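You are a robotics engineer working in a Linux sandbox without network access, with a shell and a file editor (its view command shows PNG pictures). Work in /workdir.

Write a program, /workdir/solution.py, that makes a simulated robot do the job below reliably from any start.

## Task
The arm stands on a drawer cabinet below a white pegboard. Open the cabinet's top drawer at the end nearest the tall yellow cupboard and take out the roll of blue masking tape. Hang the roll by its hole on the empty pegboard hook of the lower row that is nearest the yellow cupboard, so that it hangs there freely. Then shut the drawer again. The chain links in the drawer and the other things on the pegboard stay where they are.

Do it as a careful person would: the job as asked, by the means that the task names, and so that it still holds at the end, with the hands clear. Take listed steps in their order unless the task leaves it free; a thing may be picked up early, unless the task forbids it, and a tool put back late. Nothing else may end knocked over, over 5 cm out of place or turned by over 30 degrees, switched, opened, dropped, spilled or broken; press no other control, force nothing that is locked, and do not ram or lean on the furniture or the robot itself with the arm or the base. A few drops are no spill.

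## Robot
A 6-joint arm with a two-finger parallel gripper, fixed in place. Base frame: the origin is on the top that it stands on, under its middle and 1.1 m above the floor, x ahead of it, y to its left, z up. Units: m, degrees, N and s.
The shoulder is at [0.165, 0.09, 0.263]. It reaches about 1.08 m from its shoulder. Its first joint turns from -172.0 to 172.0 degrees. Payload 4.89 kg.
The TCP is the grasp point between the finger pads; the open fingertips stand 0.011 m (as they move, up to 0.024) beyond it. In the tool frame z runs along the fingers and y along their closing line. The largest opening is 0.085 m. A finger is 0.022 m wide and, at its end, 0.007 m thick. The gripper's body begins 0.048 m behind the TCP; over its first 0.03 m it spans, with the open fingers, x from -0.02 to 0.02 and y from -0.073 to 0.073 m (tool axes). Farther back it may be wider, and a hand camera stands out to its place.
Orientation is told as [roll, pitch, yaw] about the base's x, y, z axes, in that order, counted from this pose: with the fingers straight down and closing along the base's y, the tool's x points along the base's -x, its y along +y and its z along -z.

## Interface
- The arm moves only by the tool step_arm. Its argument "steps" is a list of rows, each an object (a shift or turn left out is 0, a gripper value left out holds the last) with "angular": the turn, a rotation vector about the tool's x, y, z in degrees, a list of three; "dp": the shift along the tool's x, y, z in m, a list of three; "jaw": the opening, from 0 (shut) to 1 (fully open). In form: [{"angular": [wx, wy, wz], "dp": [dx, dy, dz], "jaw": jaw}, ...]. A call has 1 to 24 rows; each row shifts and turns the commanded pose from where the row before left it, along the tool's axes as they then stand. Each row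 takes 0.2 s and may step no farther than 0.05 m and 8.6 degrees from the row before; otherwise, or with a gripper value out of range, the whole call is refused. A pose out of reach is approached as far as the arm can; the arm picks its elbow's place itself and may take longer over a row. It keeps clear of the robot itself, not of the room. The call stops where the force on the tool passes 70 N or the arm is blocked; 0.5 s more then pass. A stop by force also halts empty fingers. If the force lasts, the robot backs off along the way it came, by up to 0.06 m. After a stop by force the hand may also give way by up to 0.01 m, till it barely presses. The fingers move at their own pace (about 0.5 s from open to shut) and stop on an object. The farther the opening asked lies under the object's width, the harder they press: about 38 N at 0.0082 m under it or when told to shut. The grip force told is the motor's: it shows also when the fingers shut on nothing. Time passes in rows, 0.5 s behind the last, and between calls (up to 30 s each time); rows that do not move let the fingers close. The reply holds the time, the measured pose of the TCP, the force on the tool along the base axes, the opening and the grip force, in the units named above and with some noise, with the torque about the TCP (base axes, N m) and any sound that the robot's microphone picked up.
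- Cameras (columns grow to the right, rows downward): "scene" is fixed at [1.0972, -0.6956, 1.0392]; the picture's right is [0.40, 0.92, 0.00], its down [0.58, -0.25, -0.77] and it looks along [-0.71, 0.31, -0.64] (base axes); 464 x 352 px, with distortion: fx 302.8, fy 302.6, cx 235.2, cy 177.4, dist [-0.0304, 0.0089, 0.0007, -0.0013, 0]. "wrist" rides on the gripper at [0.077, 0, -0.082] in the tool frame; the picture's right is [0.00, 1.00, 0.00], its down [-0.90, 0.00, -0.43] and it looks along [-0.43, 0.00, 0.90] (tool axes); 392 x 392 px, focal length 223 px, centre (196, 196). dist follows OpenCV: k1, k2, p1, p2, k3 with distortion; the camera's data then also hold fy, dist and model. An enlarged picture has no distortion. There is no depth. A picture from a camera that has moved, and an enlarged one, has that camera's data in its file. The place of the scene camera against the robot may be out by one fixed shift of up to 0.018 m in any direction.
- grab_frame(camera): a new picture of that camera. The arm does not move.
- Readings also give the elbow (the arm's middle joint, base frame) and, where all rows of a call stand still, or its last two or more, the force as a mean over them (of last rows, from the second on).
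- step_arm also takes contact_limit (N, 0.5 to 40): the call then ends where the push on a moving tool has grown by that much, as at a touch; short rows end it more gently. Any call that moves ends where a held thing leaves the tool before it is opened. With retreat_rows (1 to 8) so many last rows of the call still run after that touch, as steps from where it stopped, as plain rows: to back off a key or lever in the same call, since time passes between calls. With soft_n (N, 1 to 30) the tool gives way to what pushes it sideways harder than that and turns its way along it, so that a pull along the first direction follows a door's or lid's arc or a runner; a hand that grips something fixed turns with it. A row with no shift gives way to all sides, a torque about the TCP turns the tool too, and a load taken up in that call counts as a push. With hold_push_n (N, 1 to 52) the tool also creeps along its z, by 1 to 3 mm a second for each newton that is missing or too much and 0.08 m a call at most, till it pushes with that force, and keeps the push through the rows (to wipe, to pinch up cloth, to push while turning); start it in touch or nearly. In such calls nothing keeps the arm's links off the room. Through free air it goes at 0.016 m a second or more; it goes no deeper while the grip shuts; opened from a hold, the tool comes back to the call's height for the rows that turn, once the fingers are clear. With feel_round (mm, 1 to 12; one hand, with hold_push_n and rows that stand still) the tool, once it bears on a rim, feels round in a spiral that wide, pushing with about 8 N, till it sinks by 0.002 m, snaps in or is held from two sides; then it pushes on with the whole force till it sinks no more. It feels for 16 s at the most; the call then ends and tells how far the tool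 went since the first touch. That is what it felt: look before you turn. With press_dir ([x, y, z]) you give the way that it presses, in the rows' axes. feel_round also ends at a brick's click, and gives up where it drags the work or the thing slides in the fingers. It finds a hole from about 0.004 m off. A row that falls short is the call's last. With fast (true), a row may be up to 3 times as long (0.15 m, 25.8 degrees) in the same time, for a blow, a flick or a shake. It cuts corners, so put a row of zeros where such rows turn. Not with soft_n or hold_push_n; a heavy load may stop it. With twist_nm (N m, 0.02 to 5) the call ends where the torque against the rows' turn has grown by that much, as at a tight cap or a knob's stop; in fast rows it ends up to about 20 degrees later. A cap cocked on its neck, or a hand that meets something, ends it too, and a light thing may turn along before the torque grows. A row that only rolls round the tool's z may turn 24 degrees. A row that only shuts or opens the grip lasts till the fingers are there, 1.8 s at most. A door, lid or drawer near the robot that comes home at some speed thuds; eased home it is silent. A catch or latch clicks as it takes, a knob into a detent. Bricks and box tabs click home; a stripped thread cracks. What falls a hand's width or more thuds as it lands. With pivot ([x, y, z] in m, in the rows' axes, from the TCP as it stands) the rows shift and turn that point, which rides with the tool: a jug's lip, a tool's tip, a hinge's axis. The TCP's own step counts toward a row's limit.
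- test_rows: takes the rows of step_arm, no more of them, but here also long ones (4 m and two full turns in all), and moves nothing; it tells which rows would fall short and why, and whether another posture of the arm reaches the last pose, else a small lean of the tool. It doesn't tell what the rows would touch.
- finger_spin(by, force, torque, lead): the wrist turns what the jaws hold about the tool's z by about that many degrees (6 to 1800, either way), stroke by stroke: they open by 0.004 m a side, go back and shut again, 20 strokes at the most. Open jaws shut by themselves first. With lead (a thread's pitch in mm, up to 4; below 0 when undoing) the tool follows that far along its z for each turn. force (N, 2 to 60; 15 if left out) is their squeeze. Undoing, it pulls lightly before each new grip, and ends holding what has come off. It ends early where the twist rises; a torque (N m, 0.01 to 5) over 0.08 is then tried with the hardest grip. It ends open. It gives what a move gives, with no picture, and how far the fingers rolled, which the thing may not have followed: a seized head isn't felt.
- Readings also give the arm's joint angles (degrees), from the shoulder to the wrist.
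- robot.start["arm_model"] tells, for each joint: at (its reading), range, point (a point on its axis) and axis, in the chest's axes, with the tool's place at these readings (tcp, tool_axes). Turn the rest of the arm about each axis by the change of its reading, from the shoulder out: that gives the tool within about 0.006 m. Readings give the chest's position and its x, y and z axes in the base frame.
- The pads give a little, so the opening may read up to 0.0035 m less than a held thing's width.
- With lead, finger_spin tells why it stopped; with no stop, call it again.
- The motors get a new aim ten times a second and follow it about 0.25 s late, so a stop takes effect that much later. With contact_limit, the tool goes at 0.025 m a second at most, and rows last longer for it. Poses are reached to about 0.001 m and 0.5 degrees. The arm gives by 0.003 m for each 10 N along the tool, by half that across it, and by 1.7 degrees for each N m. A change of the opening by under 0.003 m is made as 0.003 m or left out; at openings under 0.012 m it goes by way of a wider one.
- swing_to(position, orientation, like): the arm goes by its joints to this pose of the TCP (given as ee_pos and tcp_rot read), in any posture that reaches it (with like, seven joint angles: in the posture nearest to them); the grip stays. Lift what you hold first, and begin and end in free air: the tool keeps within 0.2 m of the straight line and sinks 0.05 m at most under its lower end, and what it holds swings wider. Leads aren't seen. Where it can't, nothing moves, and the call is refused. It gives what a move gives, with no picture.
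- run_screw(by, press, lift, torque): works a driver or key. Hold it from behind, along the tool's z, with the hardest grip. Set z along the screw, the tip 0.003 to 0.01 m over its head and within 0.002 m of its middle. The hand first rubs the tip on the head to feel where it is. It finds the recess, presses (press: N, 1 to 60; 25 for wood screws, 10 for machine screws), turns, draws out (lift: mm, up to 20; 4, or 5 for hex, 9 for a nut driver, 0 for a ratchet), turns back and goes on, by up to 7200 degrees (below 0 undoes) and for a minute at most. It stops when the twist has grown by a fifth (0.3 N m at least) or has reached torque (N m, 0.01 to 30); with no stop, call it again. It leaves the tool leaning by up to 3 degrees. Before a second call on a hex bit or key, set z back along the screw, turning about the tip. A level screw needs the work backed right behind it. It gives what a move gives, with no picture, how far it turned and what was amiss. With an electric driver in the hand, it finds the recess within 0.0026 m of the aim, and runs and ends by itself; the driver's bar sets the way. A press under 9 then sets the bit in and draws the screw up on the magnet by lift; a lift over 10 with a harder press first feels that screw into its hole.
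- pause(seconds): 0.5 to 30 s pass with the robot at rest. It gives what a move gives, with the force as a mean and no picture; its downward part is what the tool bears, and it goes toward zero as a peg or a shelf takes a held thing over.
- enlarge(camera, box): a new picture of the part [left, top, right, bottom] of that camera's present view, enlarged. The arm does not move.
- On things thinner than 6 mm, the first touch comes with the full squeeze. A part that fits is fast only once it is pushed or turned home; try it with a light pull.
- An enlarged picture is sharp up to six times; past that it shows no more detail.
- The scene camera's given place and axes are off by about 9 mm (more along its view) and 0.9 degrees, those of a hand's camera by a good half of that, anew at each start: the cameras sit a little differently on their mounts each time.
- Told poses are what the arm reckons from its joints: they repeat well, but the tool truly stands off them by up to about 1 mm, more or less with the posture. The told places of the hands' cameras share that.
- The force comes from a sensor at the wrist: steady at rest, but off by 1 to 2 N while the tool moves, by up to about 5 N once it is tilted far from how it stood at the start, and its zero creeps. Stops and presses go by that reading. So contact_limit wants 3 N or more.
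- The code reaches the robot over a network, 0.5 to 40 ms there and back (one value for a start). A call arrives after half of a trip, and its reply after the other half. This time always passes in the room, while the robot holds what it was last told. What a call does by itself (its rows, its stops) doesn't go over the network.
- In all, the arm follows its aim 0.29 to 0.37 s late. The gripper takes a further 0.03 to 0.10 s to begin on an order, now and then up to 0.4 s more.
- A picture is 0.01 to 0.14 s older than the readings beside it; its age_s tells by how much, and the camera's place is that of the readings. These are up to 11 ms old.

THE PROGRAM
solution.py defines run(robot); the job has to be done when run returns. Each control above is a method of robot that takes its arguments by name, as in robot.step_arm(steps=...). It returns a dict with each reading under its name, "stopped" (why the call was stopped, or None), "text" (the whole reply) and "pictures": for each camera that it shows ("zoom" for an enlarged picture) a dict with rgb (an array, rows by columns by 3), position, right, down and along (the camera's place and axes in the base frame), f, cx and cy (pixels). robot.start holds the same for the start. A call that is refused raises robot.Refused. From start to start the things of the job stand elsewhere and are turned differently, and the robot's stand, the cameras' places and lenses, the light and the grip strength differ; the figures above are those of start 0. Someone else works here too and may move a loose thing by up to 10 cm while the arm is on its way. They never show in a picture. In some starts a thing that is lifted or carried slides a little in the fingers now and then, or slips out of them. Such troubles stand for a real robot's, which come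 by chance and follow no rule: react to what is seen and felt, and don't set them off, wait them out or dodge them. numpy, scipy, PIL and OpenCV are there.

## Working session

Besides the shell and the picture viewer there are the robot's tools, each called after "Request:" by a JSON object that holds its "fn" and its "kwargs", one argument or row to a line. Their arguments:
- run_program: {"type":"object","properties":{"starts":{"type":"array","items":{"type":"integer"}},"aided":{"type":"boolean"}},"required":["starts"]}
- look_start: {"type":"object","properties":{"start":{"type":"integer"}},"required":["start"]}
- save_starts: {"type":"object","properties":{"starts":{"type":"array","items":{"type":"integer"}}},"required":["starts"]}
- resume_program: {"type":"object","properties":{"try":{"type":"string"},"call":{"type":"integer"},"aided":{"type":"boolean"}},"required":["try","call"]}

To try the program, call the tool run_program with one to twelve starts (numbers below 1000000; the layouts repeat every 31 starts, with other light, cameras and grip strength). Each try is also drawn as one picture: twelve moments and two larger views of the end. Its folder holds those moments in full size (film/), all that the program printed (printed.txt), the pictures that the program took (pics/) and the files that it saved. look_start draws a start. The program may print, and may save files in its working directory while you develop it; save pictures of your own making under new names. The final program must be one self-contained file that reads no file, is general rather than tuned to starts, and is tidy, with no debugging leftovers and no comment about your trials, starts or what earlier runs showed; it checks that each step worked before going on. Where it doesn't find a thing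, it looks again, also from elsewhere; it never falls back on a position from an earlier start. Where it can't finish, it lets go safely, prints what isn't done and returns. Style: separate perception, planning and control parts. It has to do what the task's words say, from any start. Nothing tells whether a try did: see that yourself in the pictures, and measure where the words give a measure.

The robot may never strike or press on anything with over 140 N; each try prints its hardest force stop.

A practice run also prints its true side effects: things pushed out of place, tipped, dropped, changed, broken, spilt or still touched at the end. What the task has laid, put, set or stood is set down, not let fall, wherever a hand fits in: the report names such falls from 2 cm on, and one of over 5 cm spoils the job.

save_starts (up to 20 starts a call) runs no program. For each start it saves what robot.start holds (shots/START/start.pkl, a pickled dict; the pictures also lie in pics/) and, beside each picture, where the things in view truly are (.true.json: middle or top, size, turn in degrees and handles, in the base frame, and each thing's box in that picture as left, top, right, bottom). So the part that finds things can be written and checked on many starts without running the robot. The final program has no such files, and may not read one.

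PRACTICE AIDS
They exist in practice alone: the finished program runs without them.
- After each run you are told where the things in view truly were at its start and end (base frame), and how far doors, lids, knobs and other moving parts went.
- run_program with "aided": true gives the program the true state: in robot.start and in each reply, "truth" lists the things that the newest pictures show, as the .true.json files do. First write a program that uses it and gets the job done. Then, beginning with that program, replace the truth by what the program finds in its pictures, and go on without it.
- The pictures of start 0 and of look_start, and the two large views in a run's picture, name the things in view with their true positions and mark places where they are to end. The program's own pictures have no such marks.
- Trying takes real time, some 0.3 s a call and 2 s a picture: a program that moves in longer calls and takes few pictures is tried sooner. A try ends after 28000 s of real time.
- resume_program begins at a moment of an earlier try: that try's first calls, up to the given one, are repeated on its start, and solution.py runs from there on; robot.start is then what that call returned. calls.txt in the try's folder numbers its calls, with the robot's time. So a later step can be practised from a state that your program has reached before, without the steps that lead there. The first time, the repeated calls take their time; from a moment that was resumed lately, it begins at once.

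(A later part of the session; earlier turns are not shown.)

View /workdir/tmp/m.png

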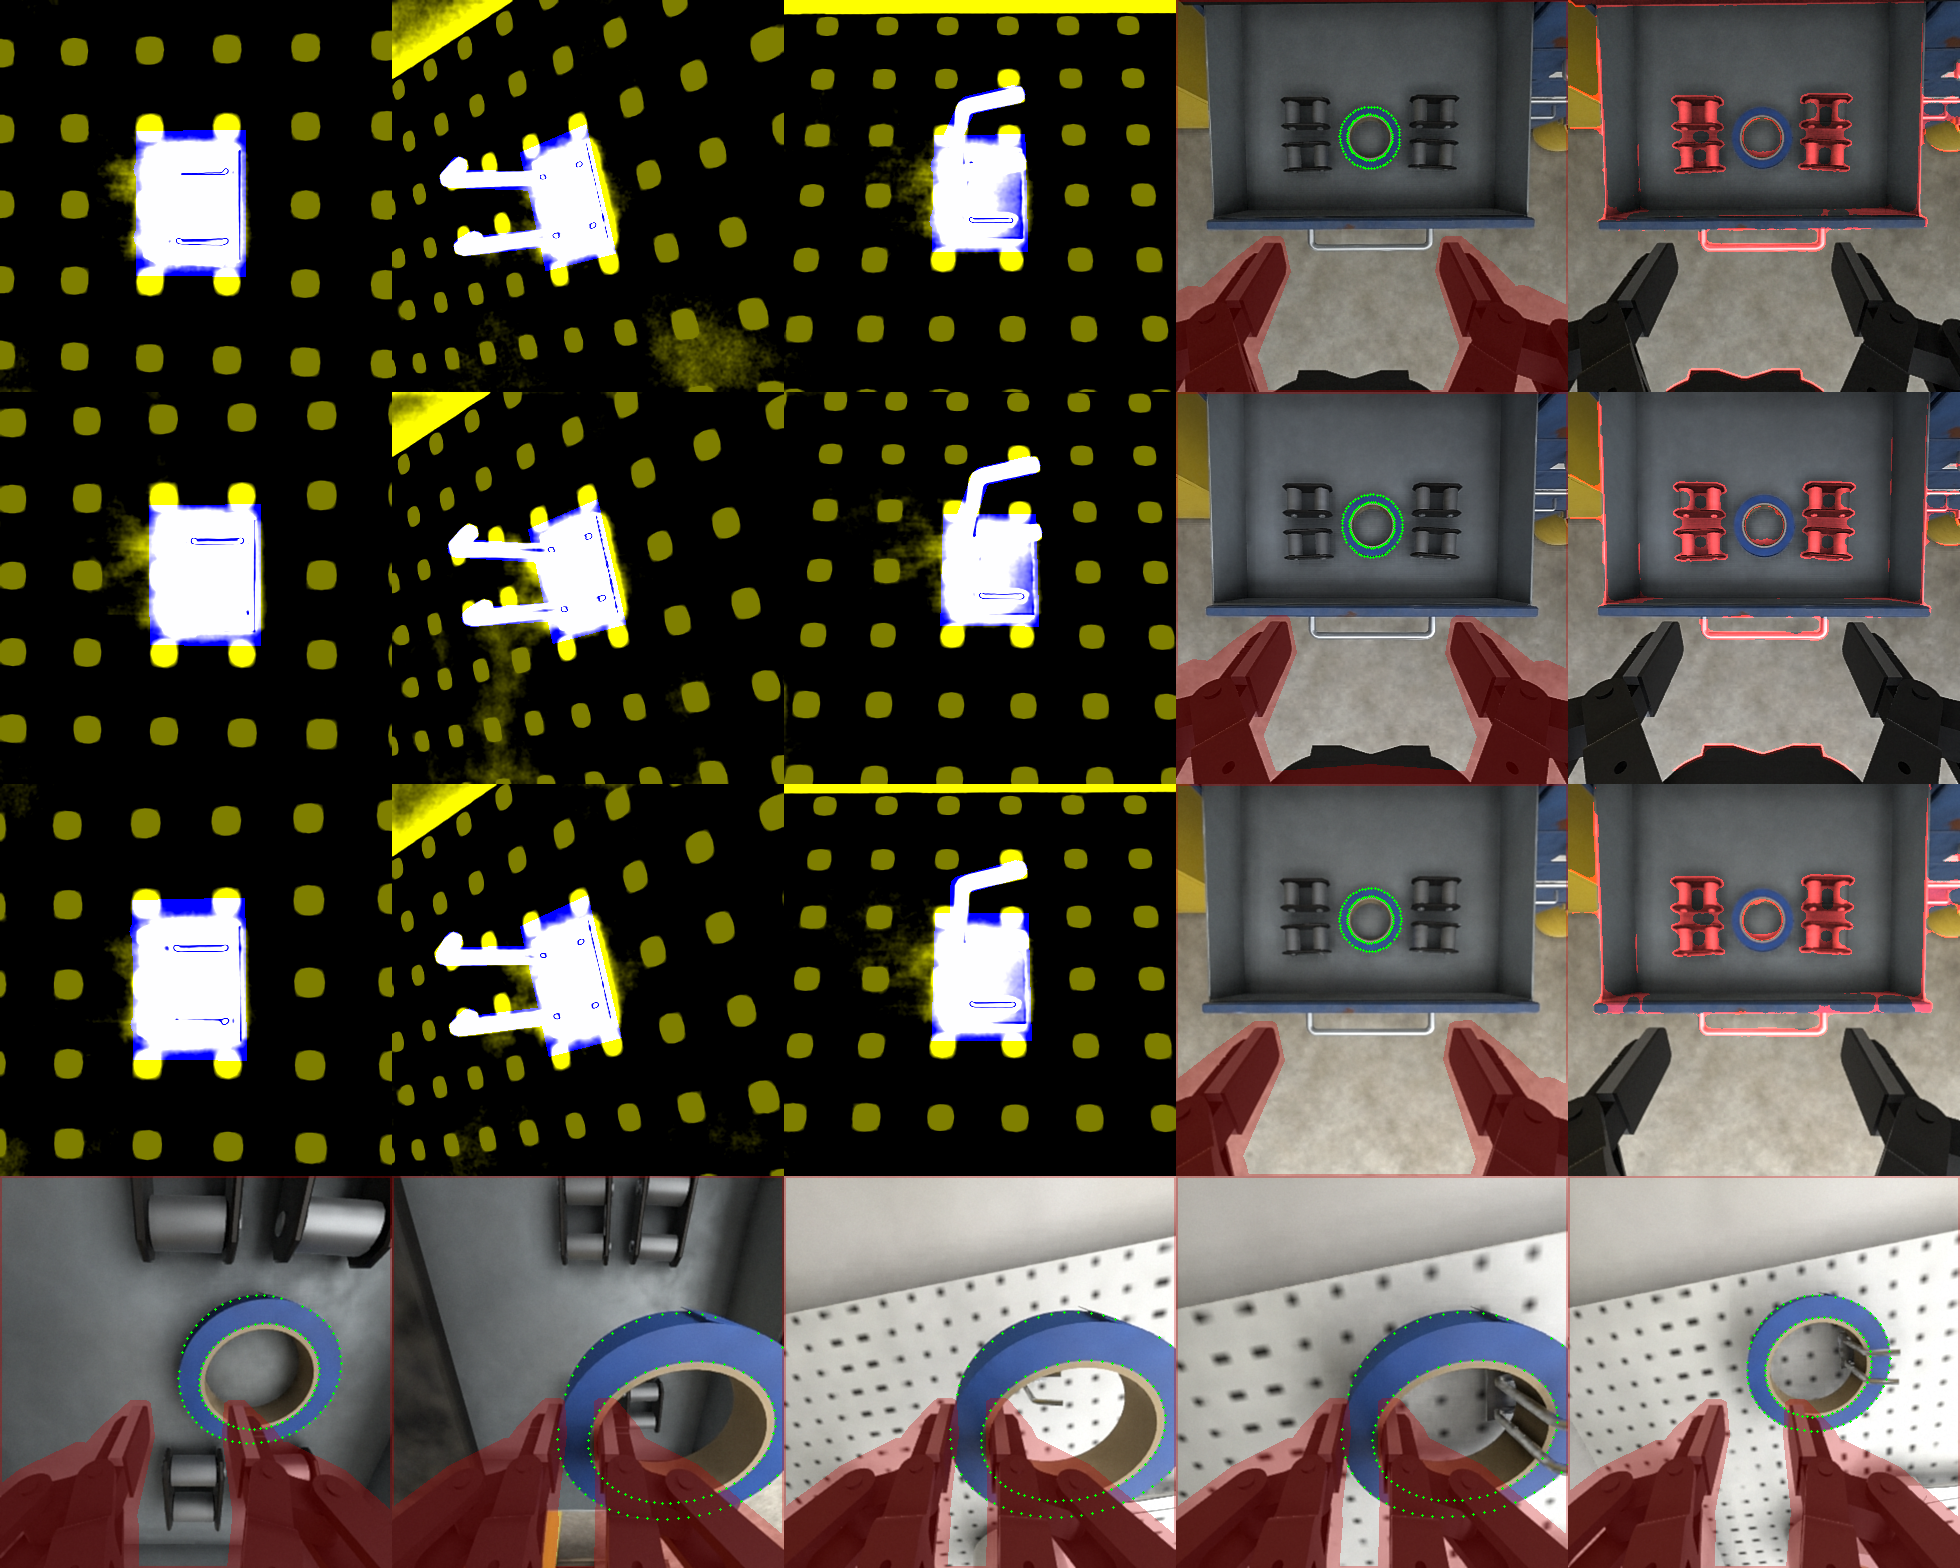

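```bash
cd /workdir && ls -la . dev tmp runs && cat dev/p1.py
```

```text
.:
total 40
drwxr-xr-x  8 agent agent 4096 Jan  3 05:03 .
drwxr-xr-x 22 root  root  4096 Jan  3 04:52 ..
drwxr-xr-x  2 agent agent 4096 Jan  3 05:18 dev
drwxr-xr-x  2 agent agent 4096 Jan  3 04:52 pics
drwxr-xr-x  9 agent agent 4096 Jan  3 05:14 runs
drwxr-xr-x 42 agent agent 4096 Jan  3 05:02 shots
-rw-r--r--  1 agent agent 6659 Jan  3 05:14 solution.py
drwxr-xr-x  3 agent agent 4096 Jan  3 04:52 start0
drwxr-xr-x  2 agent agent 4096 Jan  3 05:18 tmp

dev:
total 64
drwxr-xr-x 2 agent agent  4096 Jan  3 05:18 .
drwxr-xr-x 8 agent agent  4096 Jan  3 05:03 ..
-rw-r--r-- 1 agent agent  4899 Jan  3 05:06 base.py
-rw-r--r-- 1 agent agent  1089 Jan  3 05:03 e1.py
-rw-r--r-- 1 agent agent  1656 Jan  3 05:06 e2.py
-rw-r--r-- 1 agent agent  2283 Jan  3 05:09 e3.py
-rw-r--r-- 1 agent agent  1760 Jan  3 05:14 e4.py
-rw-r--r-- 1 agent agent 25460 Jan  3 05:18 p1.py
-rw-r--r-- 1 agent agent  3225 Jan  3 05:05 vis.py

runs:
total 36
drwxr-xr-x 9 agent agent 4096 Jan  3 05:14 .
drwxr-xr-x 8 agent agent 4096 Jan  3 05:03 ..
drwxr-xr-x 3 agent agent 4096 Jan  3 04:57 002_start1
drwxr-xr-x 4 agent agent 4096 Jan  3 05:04 004_start3
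drwxr-xr-x 4 agent agent 4096 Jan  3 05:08 005_start0
drwxr-xr-x 4 agent agent 4096 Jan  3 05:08 005_start1
drwxr-xr-x 4 agent agent 4096 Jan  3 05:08 005_start2
drwxr-xr-x 4 agent agent 4096 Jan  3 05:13 006_start2
drwxr-xr-x 4 agent agent 4096 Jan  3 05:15 007_start2

tmp:
total 21740
drwxr-xr-x 2 agent agent    4096 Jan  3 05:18 .
drwxr-xr-x 8 agent agent    4096 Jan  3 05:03 ..
-rw-r--r-- 1 agent agent     792 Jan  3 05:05 c1.py
-rw-r--r-- 1 agent agent     974 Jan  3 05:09 c2.py
-rw-r--r-- 1 agent agent     770 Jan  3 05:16 c3.py
-rw-r--r-- 1 agent agent     468 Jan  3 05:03 cam.py
-rw-r--r-- 1 agent agent    1343 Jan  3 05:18 h.py
-rw-r--r-- 1 agent agent    1081 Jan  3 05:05 k1.py
-rw-r--r-- 1 agent agent     345 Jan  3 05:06 k2.py
-rw-r--r-- 1 agent agent     821 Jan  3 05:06 k3.py
-rw-r--r-- 1 agent agent 2703707 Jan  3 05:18 m.png
-rw-r--r-- 1 agent agent  534881 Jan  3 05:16 m2.png
-rw-r--r-- 1 agent agent 2949805 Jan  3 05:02 m_scene0.png
-rw-r--r-- 1 agent agent 2828884 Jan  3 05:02 m_scene1.png
-rw-r--r-- 1 agent agent 3024265 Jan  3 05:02 m_scene2.png
-rw-r--r-- 1 agent agent 1027940 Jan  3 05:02 m_scene3.png
-rw-r--r-- 1 agent agent 2560273 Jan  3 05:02 m_wrist0.png
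-rw-r--r-- 1 agent agent 2789598 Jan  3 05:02 m_wrist1.png
-rw-r--r-- 1 agent agent 2807115 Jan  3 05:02 m_wrist2.png
-rw-r--r-- 1 agent agent  951684 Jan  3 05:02 m_wrist3.png
-rw-r--r-- 1 agent agent     836 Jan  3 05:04 mont.py
-rw-r--r-- 1 agent agent     224 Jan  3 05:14 pr.py
-rw-r--r-- 1 agent agent    1054 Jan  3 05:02 sum.py
-rw-r--r-- 1 agent agent    2283 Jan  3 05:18 t1.py
"""Take the blue masking tape out of the drawer, hang it on the pegboard and shut the drawer.

Perception turns pictures of the hand camera into measured things, planning turns these into
poses and joint paths, and control carries them out and checks every step.
Lengths are in metres and poses are (position, rotation matrix) in the base frame.
"""
from dataclasses import dataclass, replace
from itertools import combinations, product

import cv2
import numpy as np
from scipy.ndimage import gaussian_filter1d
from scipy.optimize import least_squares
from scipy.spatial.transform import Rotation

UP = np.array([0.0, 0.0, 1.0])
FINGERS_DOWN = np.diag([-1.0, 1.0, -1.0])
FULL_OPENING = 0.085
HOOK_WIRE_RADIUS = 0.003
HANDLE_RADIUS = 0.006
BOARD_LOAD_DEPTH = 0.10     # room kept free for what hangs on the pegboard
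DRAWER_DEPTH = 0.13         # rough depth of a top drawer's floor under the worktop


class Failure(Exception):
    """A step did not work."""


class RollLost(Failure):
    """The roll is no longer in the fingers."""


# ---------------------------------------------------------------------------------------------
# Geometry
# ---------------------------------------------------------------------------------------------

def unit(v):
    v = np.asarray(v, float)
    return v / np.maximum(np.linalg.norm(v, axis=-1, keepdims=True), 1e-12)


def turn(axis, degrees):
    return Rotation.from_rotvec(unit(axis) * degrees, degrees=True).as_matrix()


def turn_between(a, b):
    """Rotation vector in degrees, along the axes of a, that leads from a to b."""
    return Rotation.from_matrix(a.T @ b).as_rotvec(degrees=True)


def frame(z, x):
    """Right-handed axes with the given z, and x as near to the given one as can be."""
    z = unit(z)
    x = unit(x - (x @ z) * z)
    return np.column_stack([x, np.cross(z, x), z])


def spokes(axis, count):
    """Evenly spread directions square to an axis."""
    axes = frame(axis, np.eye(3)[np.argmin(np.abs(axis))])
    angle = np.arange(count) * 2 * np.pi / count
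    return np.outer(np.cos(angle), axes[:, 0]) + np.outer(np.sin(angle), axes[:, 1])


def fingertip_reach(opening):
    """How far the fingertips stand beyond the TCP: they swing on links as they close."""
    return np.sqrt(0.0575 ** 2 - (opening / 2 - 0.0057) ** 2) - 0.0335


@dataclass
class Cabinet:
    """The worktop's edges, in axes along the front (to the cupboard), out of it, and up."""
    along: np.ndarray
    out: np.ndarray
    end: float
    front: float
    back: float

    def point(self, along, out, up):
        return np.stack(np.broadcast_arrays(along, out, up), -1) @ [self.along, self.out, UP]

    def local(self, points):
        return points @ np.column_stack([self.along, self.out, UP])


@dataclass
class Hook:
    """Middle line of a hook, whose prongs run half_gap to either side of it."""
    root: np.ndarray
    bend: np.ndarray
    tip: np.ndarray
    half_gap: float


@dataclass
class Roll:
    """A roll by the middle and outward normal of its near face; by default of the usual size."""
    face: np.ndarray
    axis: np.ndarray
    core: float = 0.041
    outer: float = 0.055
    width: float = 0.025

    @property
    def hole(self):
        return self.core - 0.003

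    @property
    def wall(self):
        return self.outer - self.hole

    @property
    def middle(self):
        return self.face - self.axis * self.width / 2

    def placed(self, position, rotation):
        return replace(self, face=position + rotation @ self.face, axis=rotation @ self.axis)

    def seen_from(self, position, rotation):
        return self.placed(-rotation.T @ position, rotation.T)


# ---------------------------------------------------------------------------------------------
# Perception
# ---------------------------------------------------------------------------------------------

def lookup(image, pixels):
    """Interpolated values of a one-channel image; zero outside it."""
    flat = pixels.reshape(-1, 2).astype(np.float32)
    grid = np.pad(flat, ((0, -len(flat) % 1024), (0, 0))).reshape(-1, 1024, 2)
    values = cv2.remap(np.asarray(image, np.float32), grid, None, cv2.INTER_LINEAR)
    return values.ravel()[:len(flat)].reshape(pixels.shape[:-1])


def disc(size):
    return cv2.getStructuringElement(cv2.MORPH_ELLIPSE, (int(size) | 1, int(size) | 1))


def peak_offset(before, peak, after):
    return 0.5 * (before - after) / np.minimum(before - 2 * peak + after, -1e-9)


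class View:
    """A picture with its camera. mount corrects the told camera by a shift and a turn."""

    def __init__(self, picture, tool, opening, mount=None):
        self.picture, self.tool, self.opening = picture, tool, opening
        self.rgb = picture["rgb"].astype(np.float32)
        self.grey = self.rgb.mean(2)
        self.blue = (self.rgb[..., 2] - self.rgb[..., 0]) / (self.rgb.sum(2) + 30)
        self.focal = picture["f"]
        self.centre = np.array([picture["cx"], picture["cy"]]) - 0.5
        self.eye, self.axes = self.camera(np.zeros(6) if mount is None else mount)
        self.free = ~self._hand_mask(0.010 if mount is None else 0.002)

    def camera(self, mount):
        told = np.column_stack([self.picture[key] for key in ("right", "down", "along")])
        return (self.picture["position"] + told @ mount[:3],
                told @ Rotation.from_rotvec(mount[3:]).as_matrix())

    def remounted(self, mount):
        return View(self.picture, self.tool, self.opening, mount)

    def project(self, points):
        local = (points - self.eye) @ self.axes
        return self.centre + self.focal * local[..., :2] / np.maximum(local[..., 2:], 1e-3)

    def rays(self, pixels, axes=None):
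        local = np.column_stack([(pixels - self.centre) / self.focal, np.ones(len(pixels))])
        return local @ (self.axes if axes is None else axes).T

    def on_worktop(self, pixels, mount=None):
        eye, axes = (self.eye, self.axes) if mount is None else self.camera(mount)
        rays = self.rays(pixels, axes)
        return eye + rays * eye[2] / np.maximum(-rays[:, 2:], 1e-3)

    def sample(self, image, points):
        return lookup(image, self.project(points))

    def sees(self, points):
        return self.sample(self.free, points) > 0.99

    def scale(self, point):
        """Pixels per metre at a point."""
        return self.focal / max((point - self.eye) @ self.axes[:, 2], 0.02)

    def _hand_mask(self, margin):
        pad, tip = self.opening / 2, fingertip_reach(self.opening)
        finger = [(0.011, pad, tip), (0.011, pad + 0.008, tip), (0.011, pad + 0.015, tip - 0.02),
                  (0.014, pad, tip - 0.045), (0.014, pad + 0.016, tip - 0.04)]
        links = [(0.02, pad, tip - 0.042), (0.02, pad + 0.014, tip - 0.04),
                 (0.014, pad + 0.031, tip - 0.046), (0.014, 0.07, -0.078), (0.02, 0.007, -0.078)]
        palm = [(0.03, 0.0, -0.064), (0.03, 0.03, -0.066), (0.038, 0.0, -0.08), (0.03, 0.04, -0.08)]
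        position, rotation = self.tool
        mask = np.zeros(self.grey.shape, np.uint8)
        for part, side in product((finger, links, palm), (-1, 1)):
            corners = np.array([(face * x, side * y, z) for x, y, z in part for face in (-1, 1)])
            corners = (corners[:, None] + margin * np.vstack([np.eye(3), -np.eye(3)]))
            pixels = self.project(position + corners.reshape(-1, 3) @ rotation.T)
            cv2.fillConvexPoly(mask, cv2.convexHull(pixels.round().astype(np.int32)), 1)
        mask[:2] = mask[-2:] = mask[:, :2] = mask[:, -2:] = 1
        return mask > 0


def cupboard_bearing(views):
    """Level direction in which the largest yellow thing is seen."""
    bearing = np.zeros(3)
    for view in views:
        red, green, blue = np.moveaxis(view.rgb, 2, 0)
        yellow = (blue < 0.5 * green) & (green < 1.1 * red) & (green > 0.6 * red) & (red > 60)
        count, labels, stats, _ = cv2.connectedComponentsWithStats(yellow.astype(np.uint8))
        if count > 1 and stats[1:, cv2.CC_STAT_AREA].max() > 300:
            rows, columns = np.nonzero(labels == 1 + stats[1:, cv2.CC_STAT_AREA].argmax())
            bearing += unit(view.rays(np.column_stack([columns, rows]))).sum(0)
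    return unit(bearing * (1, 1, 0)) if bearing.any() else None


def dark_outline(view):
    """Points, outward normals and lengths along the outline of dark areas, on the worktop."""
    level = 40 * np.log1p(cv2.GaussianBlur(view.rgb.max(2), (0, 0), 0.7))
    split, _ = cv2.threshold(level[view.free].astype(np.uint8), 0, 1, cv2.THRESH_OTSU)
    dark = cv2.morphologyEx((level < split).astype(np.uint8), cv2.MORPH_OPEN, disc(5))
    pieces = [np.zeros((0, 7))]
    for contour in cv2.findContours(dark, cv2.RETR_LIST, cv2.CHAIN_APPROX_NONE)[0]:
        pixels = contour[:, 0].astype(float)
        points = view.on_worktop(pixels)
        step = (np.roll(points, -5, 0) - np.roll(points, 5, 0)) / 10
        length = np.linalg.norm(step, axis=1)
        keep = (lookup(view.free, pixels) > 0.99) & (length < 0.015) & (len(pixels) > 200)
        pieces.append(np.column_stack([points, unit(np.cross(step, UP)), length])[keep])
    return np.vstack(pieces)


def straight_edge(outline, normal, band):
    """The part of an outline that forms its longest straight edge facing a given way."""
    outline = outline[(outline[:, 3:6] @ normal > 0.95) & (outline[:, :3] @ normal > 0)]
    if not len(outline):
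        return outline
    offset = outline[:, :3] @ normal
    near = np.abs(offset[::4, None] - offset) < band
    return outline[near[np.argmax(near @ outline[:, 6])]]


def find_cabinet(views, bearing):
    """The dark worktop. Its front is the long edge nearest to the arm's foot."""
    outline = np.vstack([dark_outline(view) for view in views])

    def edges(along):
        return [(normal, straight_edge(outline, normal, 0.006))
                for normal in (along, np.cross(UP, along), np.cross(along, UP))]

    options = [edges(turn(UP, angle) @ bearing) for angle in range(-45, 45)]
    (along, end), *sides = max(options, key=lambda found: sum(e[:, 6].sum() for _, e in found))
    sides = sorted(((normal, edge[:, :3]) for normal, edge in sides if edge[:, 6].sum() > 0.2),
                   key=lambda side: np.median(side[1] @ side[0]))
    if end[:, 6].sum() < 0.05 or not sides:
        return None
    out, front = sides[0]
    slope = np.polyfit(front @ along, front @ out, 1)[0]
    along, out = unit(along + slope * out), unit(out - slope * along)
    back = np.median(sides[1][1] @ out) if len(sides) > 1 else (end[:, :3] @ out).min()
    return Cabinet(along, out, np.median(end[:, :3] @ along), np.median(front @ out), back)


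def match_worktop(views, cabinet, reach):
    """For each pair of views, the pixels at which both show the same patches of the worktop."""
    cell, half = 0.002, 16
    grid = cabinet.point(*np.meshgrid(np.arange(cabinet.end - 0.6, cabinet.end - 0.02, cell),
                                      np.arange(cabinet.back + 0.02, cabinet.front - 0.02, cell)), 0)
    maps = [cv2.GaussianBlur(view.sample(view.grey, grid), (0, 0), 1) for view in views]
    seen = [view.sees(grid) for view in views]
    wide = half + reach
    places = list(product(*(range(wide, size - wide, half) for size in grid.shape[:2])))
    matches = []
    for a, b in combinations(range(len(views)), 2):
        pairs = []
        for row, column in places:
            patch = np.s_[row - half:row + half + 1, column - half:column + half + 1]
            window = np.s_[row - wide:row + wide + 1, column - wide:column + wide + 1]
            if not (seen[a][patch].all() and seen[b][window].all()):
                continue
            fit = cv2.matchTemplate(maps[b][window], maps[a][patch], cv2.TM_CCOEFF_NORMED)
            _, best, _, (x, y) = cv2.minMaxLoc(fit)
            if best > 0.7 and 0 < x < 2 * reach and 0 < y < 2 * reach:
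                shift = cabinet.point(x - reach + peak_offset(*fit[y, x - 1:x + 2]),
                                      y - reach + peak_offset(*fit[y - 1:y + 2, x]), 0)
                pairs.append((grid[row, column], grid[row, column] + cell * shift))
        if pairs:
            first, second = np.swapaxes(pairs, 0, 1)
            matches.append((views[a], views[a].project(first), views[b], views[b].project(second)))
    return matches


def calibrate_mount(views, cabinet):
    """The correction of the hand camera that makes all views of the mottled worktop agree."""
    spread = np.array([0.005, 0.005, 0.008, 0.009, 0.009, 0.009])

    def misfit(mount, matches):
        gaps = [a.on_worktop(in_a, mount) - b.on_worktop(in_b, mount) for a, in_a, b, in_b in matches]
        return np.concatenate([np.vstack(gaps)[:, :2].ravel() / 0.001, mount / spread])

    mount = np.zeros(6)
    for reach in (15, 5):
        matches = match_worktop(views, cabinet, reach)
        if sum(len(match[1]) for match in matches) < 60:
            return None
        fit = least_squares(misfit, mount, loss="cauchy", f_scale=reach / 5, x_scale=spread,
                            args=(matches,))
        mount = fit.x
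        views = [view.remounted(mount) for view in views]
    return mount if np.median(np.abs(fit.fun)) < 1.0 else None


def board_grid(cabinet, out, cell):
    along, up = np.meshgrid(np.arange(cabinet.end - 0.6, cabinet.end + 0.15, cell),
                            np.arange(0.2, 1.0, cell))
    return cabinet.point(along, out, up)


def find_board(views, cabinet):
    """How far out the pegboard's face lies: there its holes coincide in two views."""
    def agreement(out):
        grid = board_grid(cabinet, out, 0.003)
        both = cv2.erode((views[0].sees(grid) & views[1].sees(grid)).astype(np.uint8), disc(9)) > 0
        a, b = (cv2.morphologyEx(view.sample(view.grey, grid), cv2.MORPH_BLACKHAT, disc(7))[both]
                for view in views)
        return np.corrcoef(a, b)[0, 1] if both.sum() > 1000 else 0.0

    offsets = cabinet.back + np.arange(-0.04, 0.07, 0.002)
    scores = np.array([agreement(out) for out in offsets])
    best = 1 + scores[1:-1].argmax()
    if scores[best] < 0.4:
        return None
    return offsets[best] + 0.002 * peak_offset(*scores[best - 1:best + 2])


def shade(grey, size):
    """By what part each pixel is darker than the bare board around it."""
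    small = cv2.resize(grey, None, fx=0.25, fy=0.25, interpolation=cv2.INTER_NEAREST)
    small = cv2.morphologyEx(cv2.medianBlur(small, 5), cv2.MORPH_CLOSE, disc(size / 4))
    board = cv2.resize(cv2.GaussianBlur(small, (0, 0), 2), grey.shape[::-1])
    return 1 - grey / np.maximum(board, 1)


def find_empty_hook(views, cabinet):
    """Foot of the empty hook in the lower row that is nearest the cupboard.

    An empty hook is a small thing on its own, with the board's holes all round it.
    """
    cell = 0.0015
    grid = board_grid(cabinet, cabinet.back, cell)
    small_in_all = np.ones(grid.shape[:2], bool)
    holes = []
    for view in views:
        dark = (shade(view.sample(view.grey, grid), 0.13 / cell) > 0.17) | ~view.sees(grid)
        _, labels, stats, middles = cv2.connectedComponentsWithStats(dark.astype(np.uint8))
        area = stats[:, cv2.CC_STAT_AREA] * cell ** 2
        span = stats[:, [cv2.CC_STAT_WIDTH, cv2.CC_STAT_HEIGHT]].max(1) * cell
        small_in_all &= ((span > 0.025) & (span < 0.16) & (area > 3e-4) & (area < 3e-3))[labels]
        holes.extend(middles[(span < 0.02) & (area > 1e-5)])
    feet = cv2.morphologyEx(small_in_all.astype(np.uint8), cv2.MORPH_CLOSE, disc(0.012 / cell))
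    _, _, stats, middles = cv2.connectedComponentsWithStats(feet)
    found = []
    for area, middle in zip(stats[1:, cv2.CC_STAT_AREA] * cell ** 2, middles[1:]):
        around = (np.reshape(holes, (-1, 2)) - middle) * cell
        around = around[np.linalg.norm(around, axis=1) < 0.06]
        quarters = np.bincount(2 * (around[:, 0] > 0) + (around[:, 1] > 0), minlength=4)
        if area > 1.5e-4 and quarters.min() >= len(views):
            found.append(grid[round(middle[1]), round(middle[0])])
    if not found:
        return None
    lowest = min(foot[2] for foot in found)
    return max((foot for foot in found if foot[2] < lowest + 0.06), key=lambda f: f @ cabinet.along)


def fit_hook(views, cabinet, foot):
    """Fit a plate with two bent prongs to the hook's outline in enlarged views."""
    marks = []
    for view in views:
        scale = view.scale(foot)
        contrast = np.abs(shade(cv2.GaussianBlur(view.grey, (0, 0), 1), 0.07 * scale))
        _, labels, stats, _ = cv2.connectedComponentsWithStats((contrast > 0.09).astype(np.uint8))
        hole = (stats[:, cv2.CC_STAT_AREA] < (0.012 * scale) ** 2)[labels]
        marks.append(np.where(hole, 0, np.clip((contrast - 0.09) / 0.05, -1, 1)).astype(np.float32))

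    def shape(p):
        side, height, half_gap, length, rise, tip_out, tip_up = p[:7]
        root = foot + cabinet.point(side, 0, height)
        bend = root + cabinet.point(0, length, rise)
        return Hook(root, bend, bend + cabinet.point(0, tip_out, tip_up), abs(half_gap))

    def outline(p, view):
        hook = shape(p)
        mask = np.zeros(view.grey.shape, np.uint8)
        plate = foot + cabinet.point(p[0] + p[7] * np.array([-1, 1, 1, -1]), 0.002, p[[8, 8, 9, 9]])
        cv2.fillConvexPoly(mask, (16 * view.project(plate)).astype(np.int32), 1, shift=4)
        for side in (-1, 1):
            wire = np.array([hook.root, hook.bend, hook.tip]) + side * hook.half_gap * cabinet.along
            cv2.polylines(mask, [(16 * view.project(wire)).astype(np.int32)], False, 1,
                          round(1.8 * HOOK_WIRE_RADIUS * view.scale(hook.bend)), shift=4)
        return mask > 0

    def score(p):
        return sum(mark[outline(p, view)].sum() for view, mark in zip(views, marks))

    guesses = [np.array([0, height, half_gap, length, 0.002, 0.01, 0.018, 0.015, -0.012, 0.012])
               for height in np.arange(-0.02, 0.016, 0.004) for half_gap in (0, 0.008, 0.012, 0.016)
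               for length in np.arange(0.03, 0.11, 0.006)]
    best = max(guesses, key=score)
    single = np.eye(10)
    moves = np.vstack([single, single[1] - single[4], single[3] - single[5], single[4] - single[6]])
    for size in (0.002, 0.002, 0.002, 0.001, 0.001, 0.001, 0.0005, 0.0005, 0.0005):
        for move in moves:
            best = max((best + k * size * move for k in (0, -1, 1, -2, 2)), key=score)
    overlap = [((mark > 0) & outline(best, view)).sum() / ((mark > 0) | outline(best, view)).sum()
               for view, mark in zip(views, marks)]
    plausible = np.mean(overlap) > 0.6 and best[3] > 0.03 and abs(best[4]) < 0.015
    DEBUG.update(overlap=overlap, best=best, marks=marks, outl=[outline(best, v) for v in views])  # DEV
    return shape(best) if plausible else None


def find_handle(views, cabinet, outs):
    """Middle of the grey bar on the blue front of the top drawer at the cupboard's end."""
    alongs = np.arange(cabinet.end - 0.55, cabinet.end, 0.003)
    greys = []
    for view in views:
        painted = view.free & (view.blue > 0.15)
        if painted.sum() < 500:
            return None
        not_blue = np.clip(1.3 - 1.4 * view.blue / np.median(view.blue[painted]), 0, 1)
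        greys.append(not_blue * (view.blue > -0.12) * view.free)

    def evidence(out, up):
        line = cabinet.point(alongs, out[:, None], up[:, None])
        on, ridge = [], []
        for view, grey in zip(views, greys):
            across = HANDLE_RADIUS * unit(np.cross(line[:, :1] - view.eye, cabinet.along))
            a, b, c, d, e = (view.sample(grey, line + k * across) for k in (-1.4, -0.6, 0, 0.6, 1.4))
            on.append(c)
            ridge.append((b + c + d) / 3 - (a + e) / 2)
        return np.min(on, 0), np.clip(np.min(ridge, 0) + np.mean(ridge, 0), 0, None) * np.min(on, 0)

    ups = np.arange(-0.12, -0.03, 0.002)
    for _ in range(2):
        out, up = (values.ravel() for values in np.meshgrid(outs, ups))
        on, ridge = evidence(out, up)
        best = ridge.sum(1).argmax()
        outs, ups = (value[best] + np.arange(-0.004, 0.004, 0.0004) for value in (out, up))
    changes = np.diff(np.r_[0, gaussian_filter1d(on[best], 1.5) > 0.5, 0])
    runs = np.flatnonzero(changes).reshape(-1, 2)
    if not len(runs):
        return None
    first, last = max(runs, key=lambda run: run[1] - run[0])
    DEBUG.update(hl=alongs[last - 1] - alongs[first], hr=ridge[best, first:last].mean())  # DEV
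    if not 0.08 < alongs[last - 1] - alongs[first] < 0.35 or ridge[best, first:last].mean() < 0.5:
        return None
    return cabinet.point(alongs[first:last].mean(), out[best], up[best])


def roll_rims(roll, directions, view):
    """Points on the line between core and tape, and on the roll's outline as a view sees it."""
    radial = unit(directions - np.outer(directions @ roll.axis, roll.axis))
    rim = roll.face + roll.outer * radial
    wall_shows = ((view.eye - rim) * radial).sum(1) > 0
    points = np.vstack([roll.face + roll.core * radial,
                        rim - np.outer(wall_shows, roll.axis) * roll.width])
    return points, np.vstack([radial, radial])


def roll_edges(roll, directions, view, reach):
    """Where the blue begins and ends near the roll's rims: pixels, normals, found, in sight."""
    points, radial = roll_rims(roll, directions, view)
    pixels = view.project(points)
    tangent = unit(view.project(points + 1e-4 * np.cross(roll.axis, radial)) - pixels)
    normal = tangent[:, ::-1] * (1, -1)
    normal *= np.sign(((view.project(points + 1e-4 * radial) - pixels) * normal).sum(1))[:, None]
    normal[len(directions):] *= -1
    count = int(2 * max(4, reach * view.scale(roll.face)))
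    steps = np.arange(-count, count + 1) / 2
    profile = lookup(view.blue, pixels[:, None] + steps[:, None] * normal[:, None])
    rise = gaussian_filter1d(profile, 2, axis=1, order=1, mode="nearest")
    rows, best = np.arange(len(points)), 1 + rise[:, 1:-1].argmax(1)
    nudge = np.clip(peak_offset(*(rise[rows, best + k] for k in (-1, 0, 1))), -1, 1)
    edge = pixels + (steps[best] + nudge / 2)[:, None] * normal
    tape, beside = lookup(view.blue, edge + 2.5 * normal), lookup(view.blue, edge - 2 * normal)
    in_sight = view.sees(points)
    found = in_sight & (lookup(view.free, edge) > 0.99) & (tape > 0.13) & (tape - beside > 0.1)
    return edge, normal, found, in_sight


def fit_roll(views, roll, sizes=False):
    """Fit a roll to the views from a rough pose; with sizes, its radii and width as well."""
    directions, tilts = spokes(roll.axis, 90), spokes(roll.axis, 4)[:2]

    def shape(p):
        core, outer, width = p[5:] if sizes else (0, 0, 0)
        return Roll(roll.face + p[:3], unit(roll.axis + 20 * p[3:5] @ tilts),
                    roll.core + core, roll.outer + outer, roll.width + width)

    def gaps(p, view, edges):
        pixels = view.project(roll_rims(shape(p), directions, view)[0])
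        return ((pixels - edges[0]) * edges[1]).sum(1)

    def misfit(p, edges):
        return np.concatenate([gaps(p, view, e)[e[2]] for view, e in zip(views, edges)] + [p / 0.02])

    p = np.zeros(8 if sizes else 5)
    for reach in (0.012, 0.012, 0.008, 0.005, 0.003):
        edges = [roll_edges(shape(p), directions, view, reach) for view in views]
        p = least_squares(misfit, p, loss="cauchy", f_scale=reach / 0.004, x_scale=0.002,
                          max_nfev=30, args=(edges,)).x
    DEBUG['support'] = []  # DEV
    for view, e in zip(views, edges):
        tolerance = max(1.2, 0.001 * view.scale(shape(p).face))
        fitting = (e[2] & (np.abs(gaps(p, view, e)) < tolerance)).reshape(2, -1).sum(1)
        in_sight = e[3].reshape(2, -1).sum(1)
        DEBUG['support'].append((fitting.tolist(), in_sight.tolist()))  # DEV
        if fitting[0] < max(35, 0.6 * in_sight[0]) or fitting[1] < 0.4 * in_sight[1]:
            return None
    return shape(p)


def find_roll(view, roll, middles, axes):
    """Search a view for the roll, over the given places of its middle and ways of its axis."""
    blue = cv2.GaussianBlur((view.blue > 0.17).astype(np.float32) * view.free, (0, 0), 1)
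    guesses = []
    for axis in axes:
        radial = spokes(axis, 16)
        faces = middles + axis * roll.width / 2
        tape, hole, beyond = (view.sample(blue, faces[:, None] + radius * radial) for radius in (
            (roll.core + roll.outer) / 2, roll.hole - 0.005, roll.outer + 0.012))
        score = (tape * (1 - hole) * (1 - beyond / 2)).mean(1) * ((view.eye - faces) @ axis > 0)
        guesses.append((score.max(), replace(roll, face=faces[score.argmax()], axis=axis)))
    for score, guess in sorted(guesses, key=lambda guess: -guess[0])[:6]:
        found = fit_roll([view], guess) if score > 0.25 else None
        if found:
            return found
    return None


def leaning(axis, angles):
    """An axis, and that axis leaning all round by each of the angles."""
    return [axis] + [turn(spoke, angle) @ axis for angle in angles for spoke in spokes(axis, 12)]


def clutter_map(view):
    """For each pixel, whether it shows some other thing rather than a bare floor or the roll."""
    level = cv2.GaussianBlur(np.log(view.grey + 25), (0, 0), 1)
    sharp = np.hypot(*np.gradient(level)) > 0.06
    roll = cv2.dilate((view.blue > 0.15).astype(np.uint8), disc(7)) > 0
    things = cv2.morphologyEx((sharp & ~roll & view.free).astype(np.uint8), cv2.MORPH_CLOSE, disc(11))
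    return things.astype(np.float32)
```

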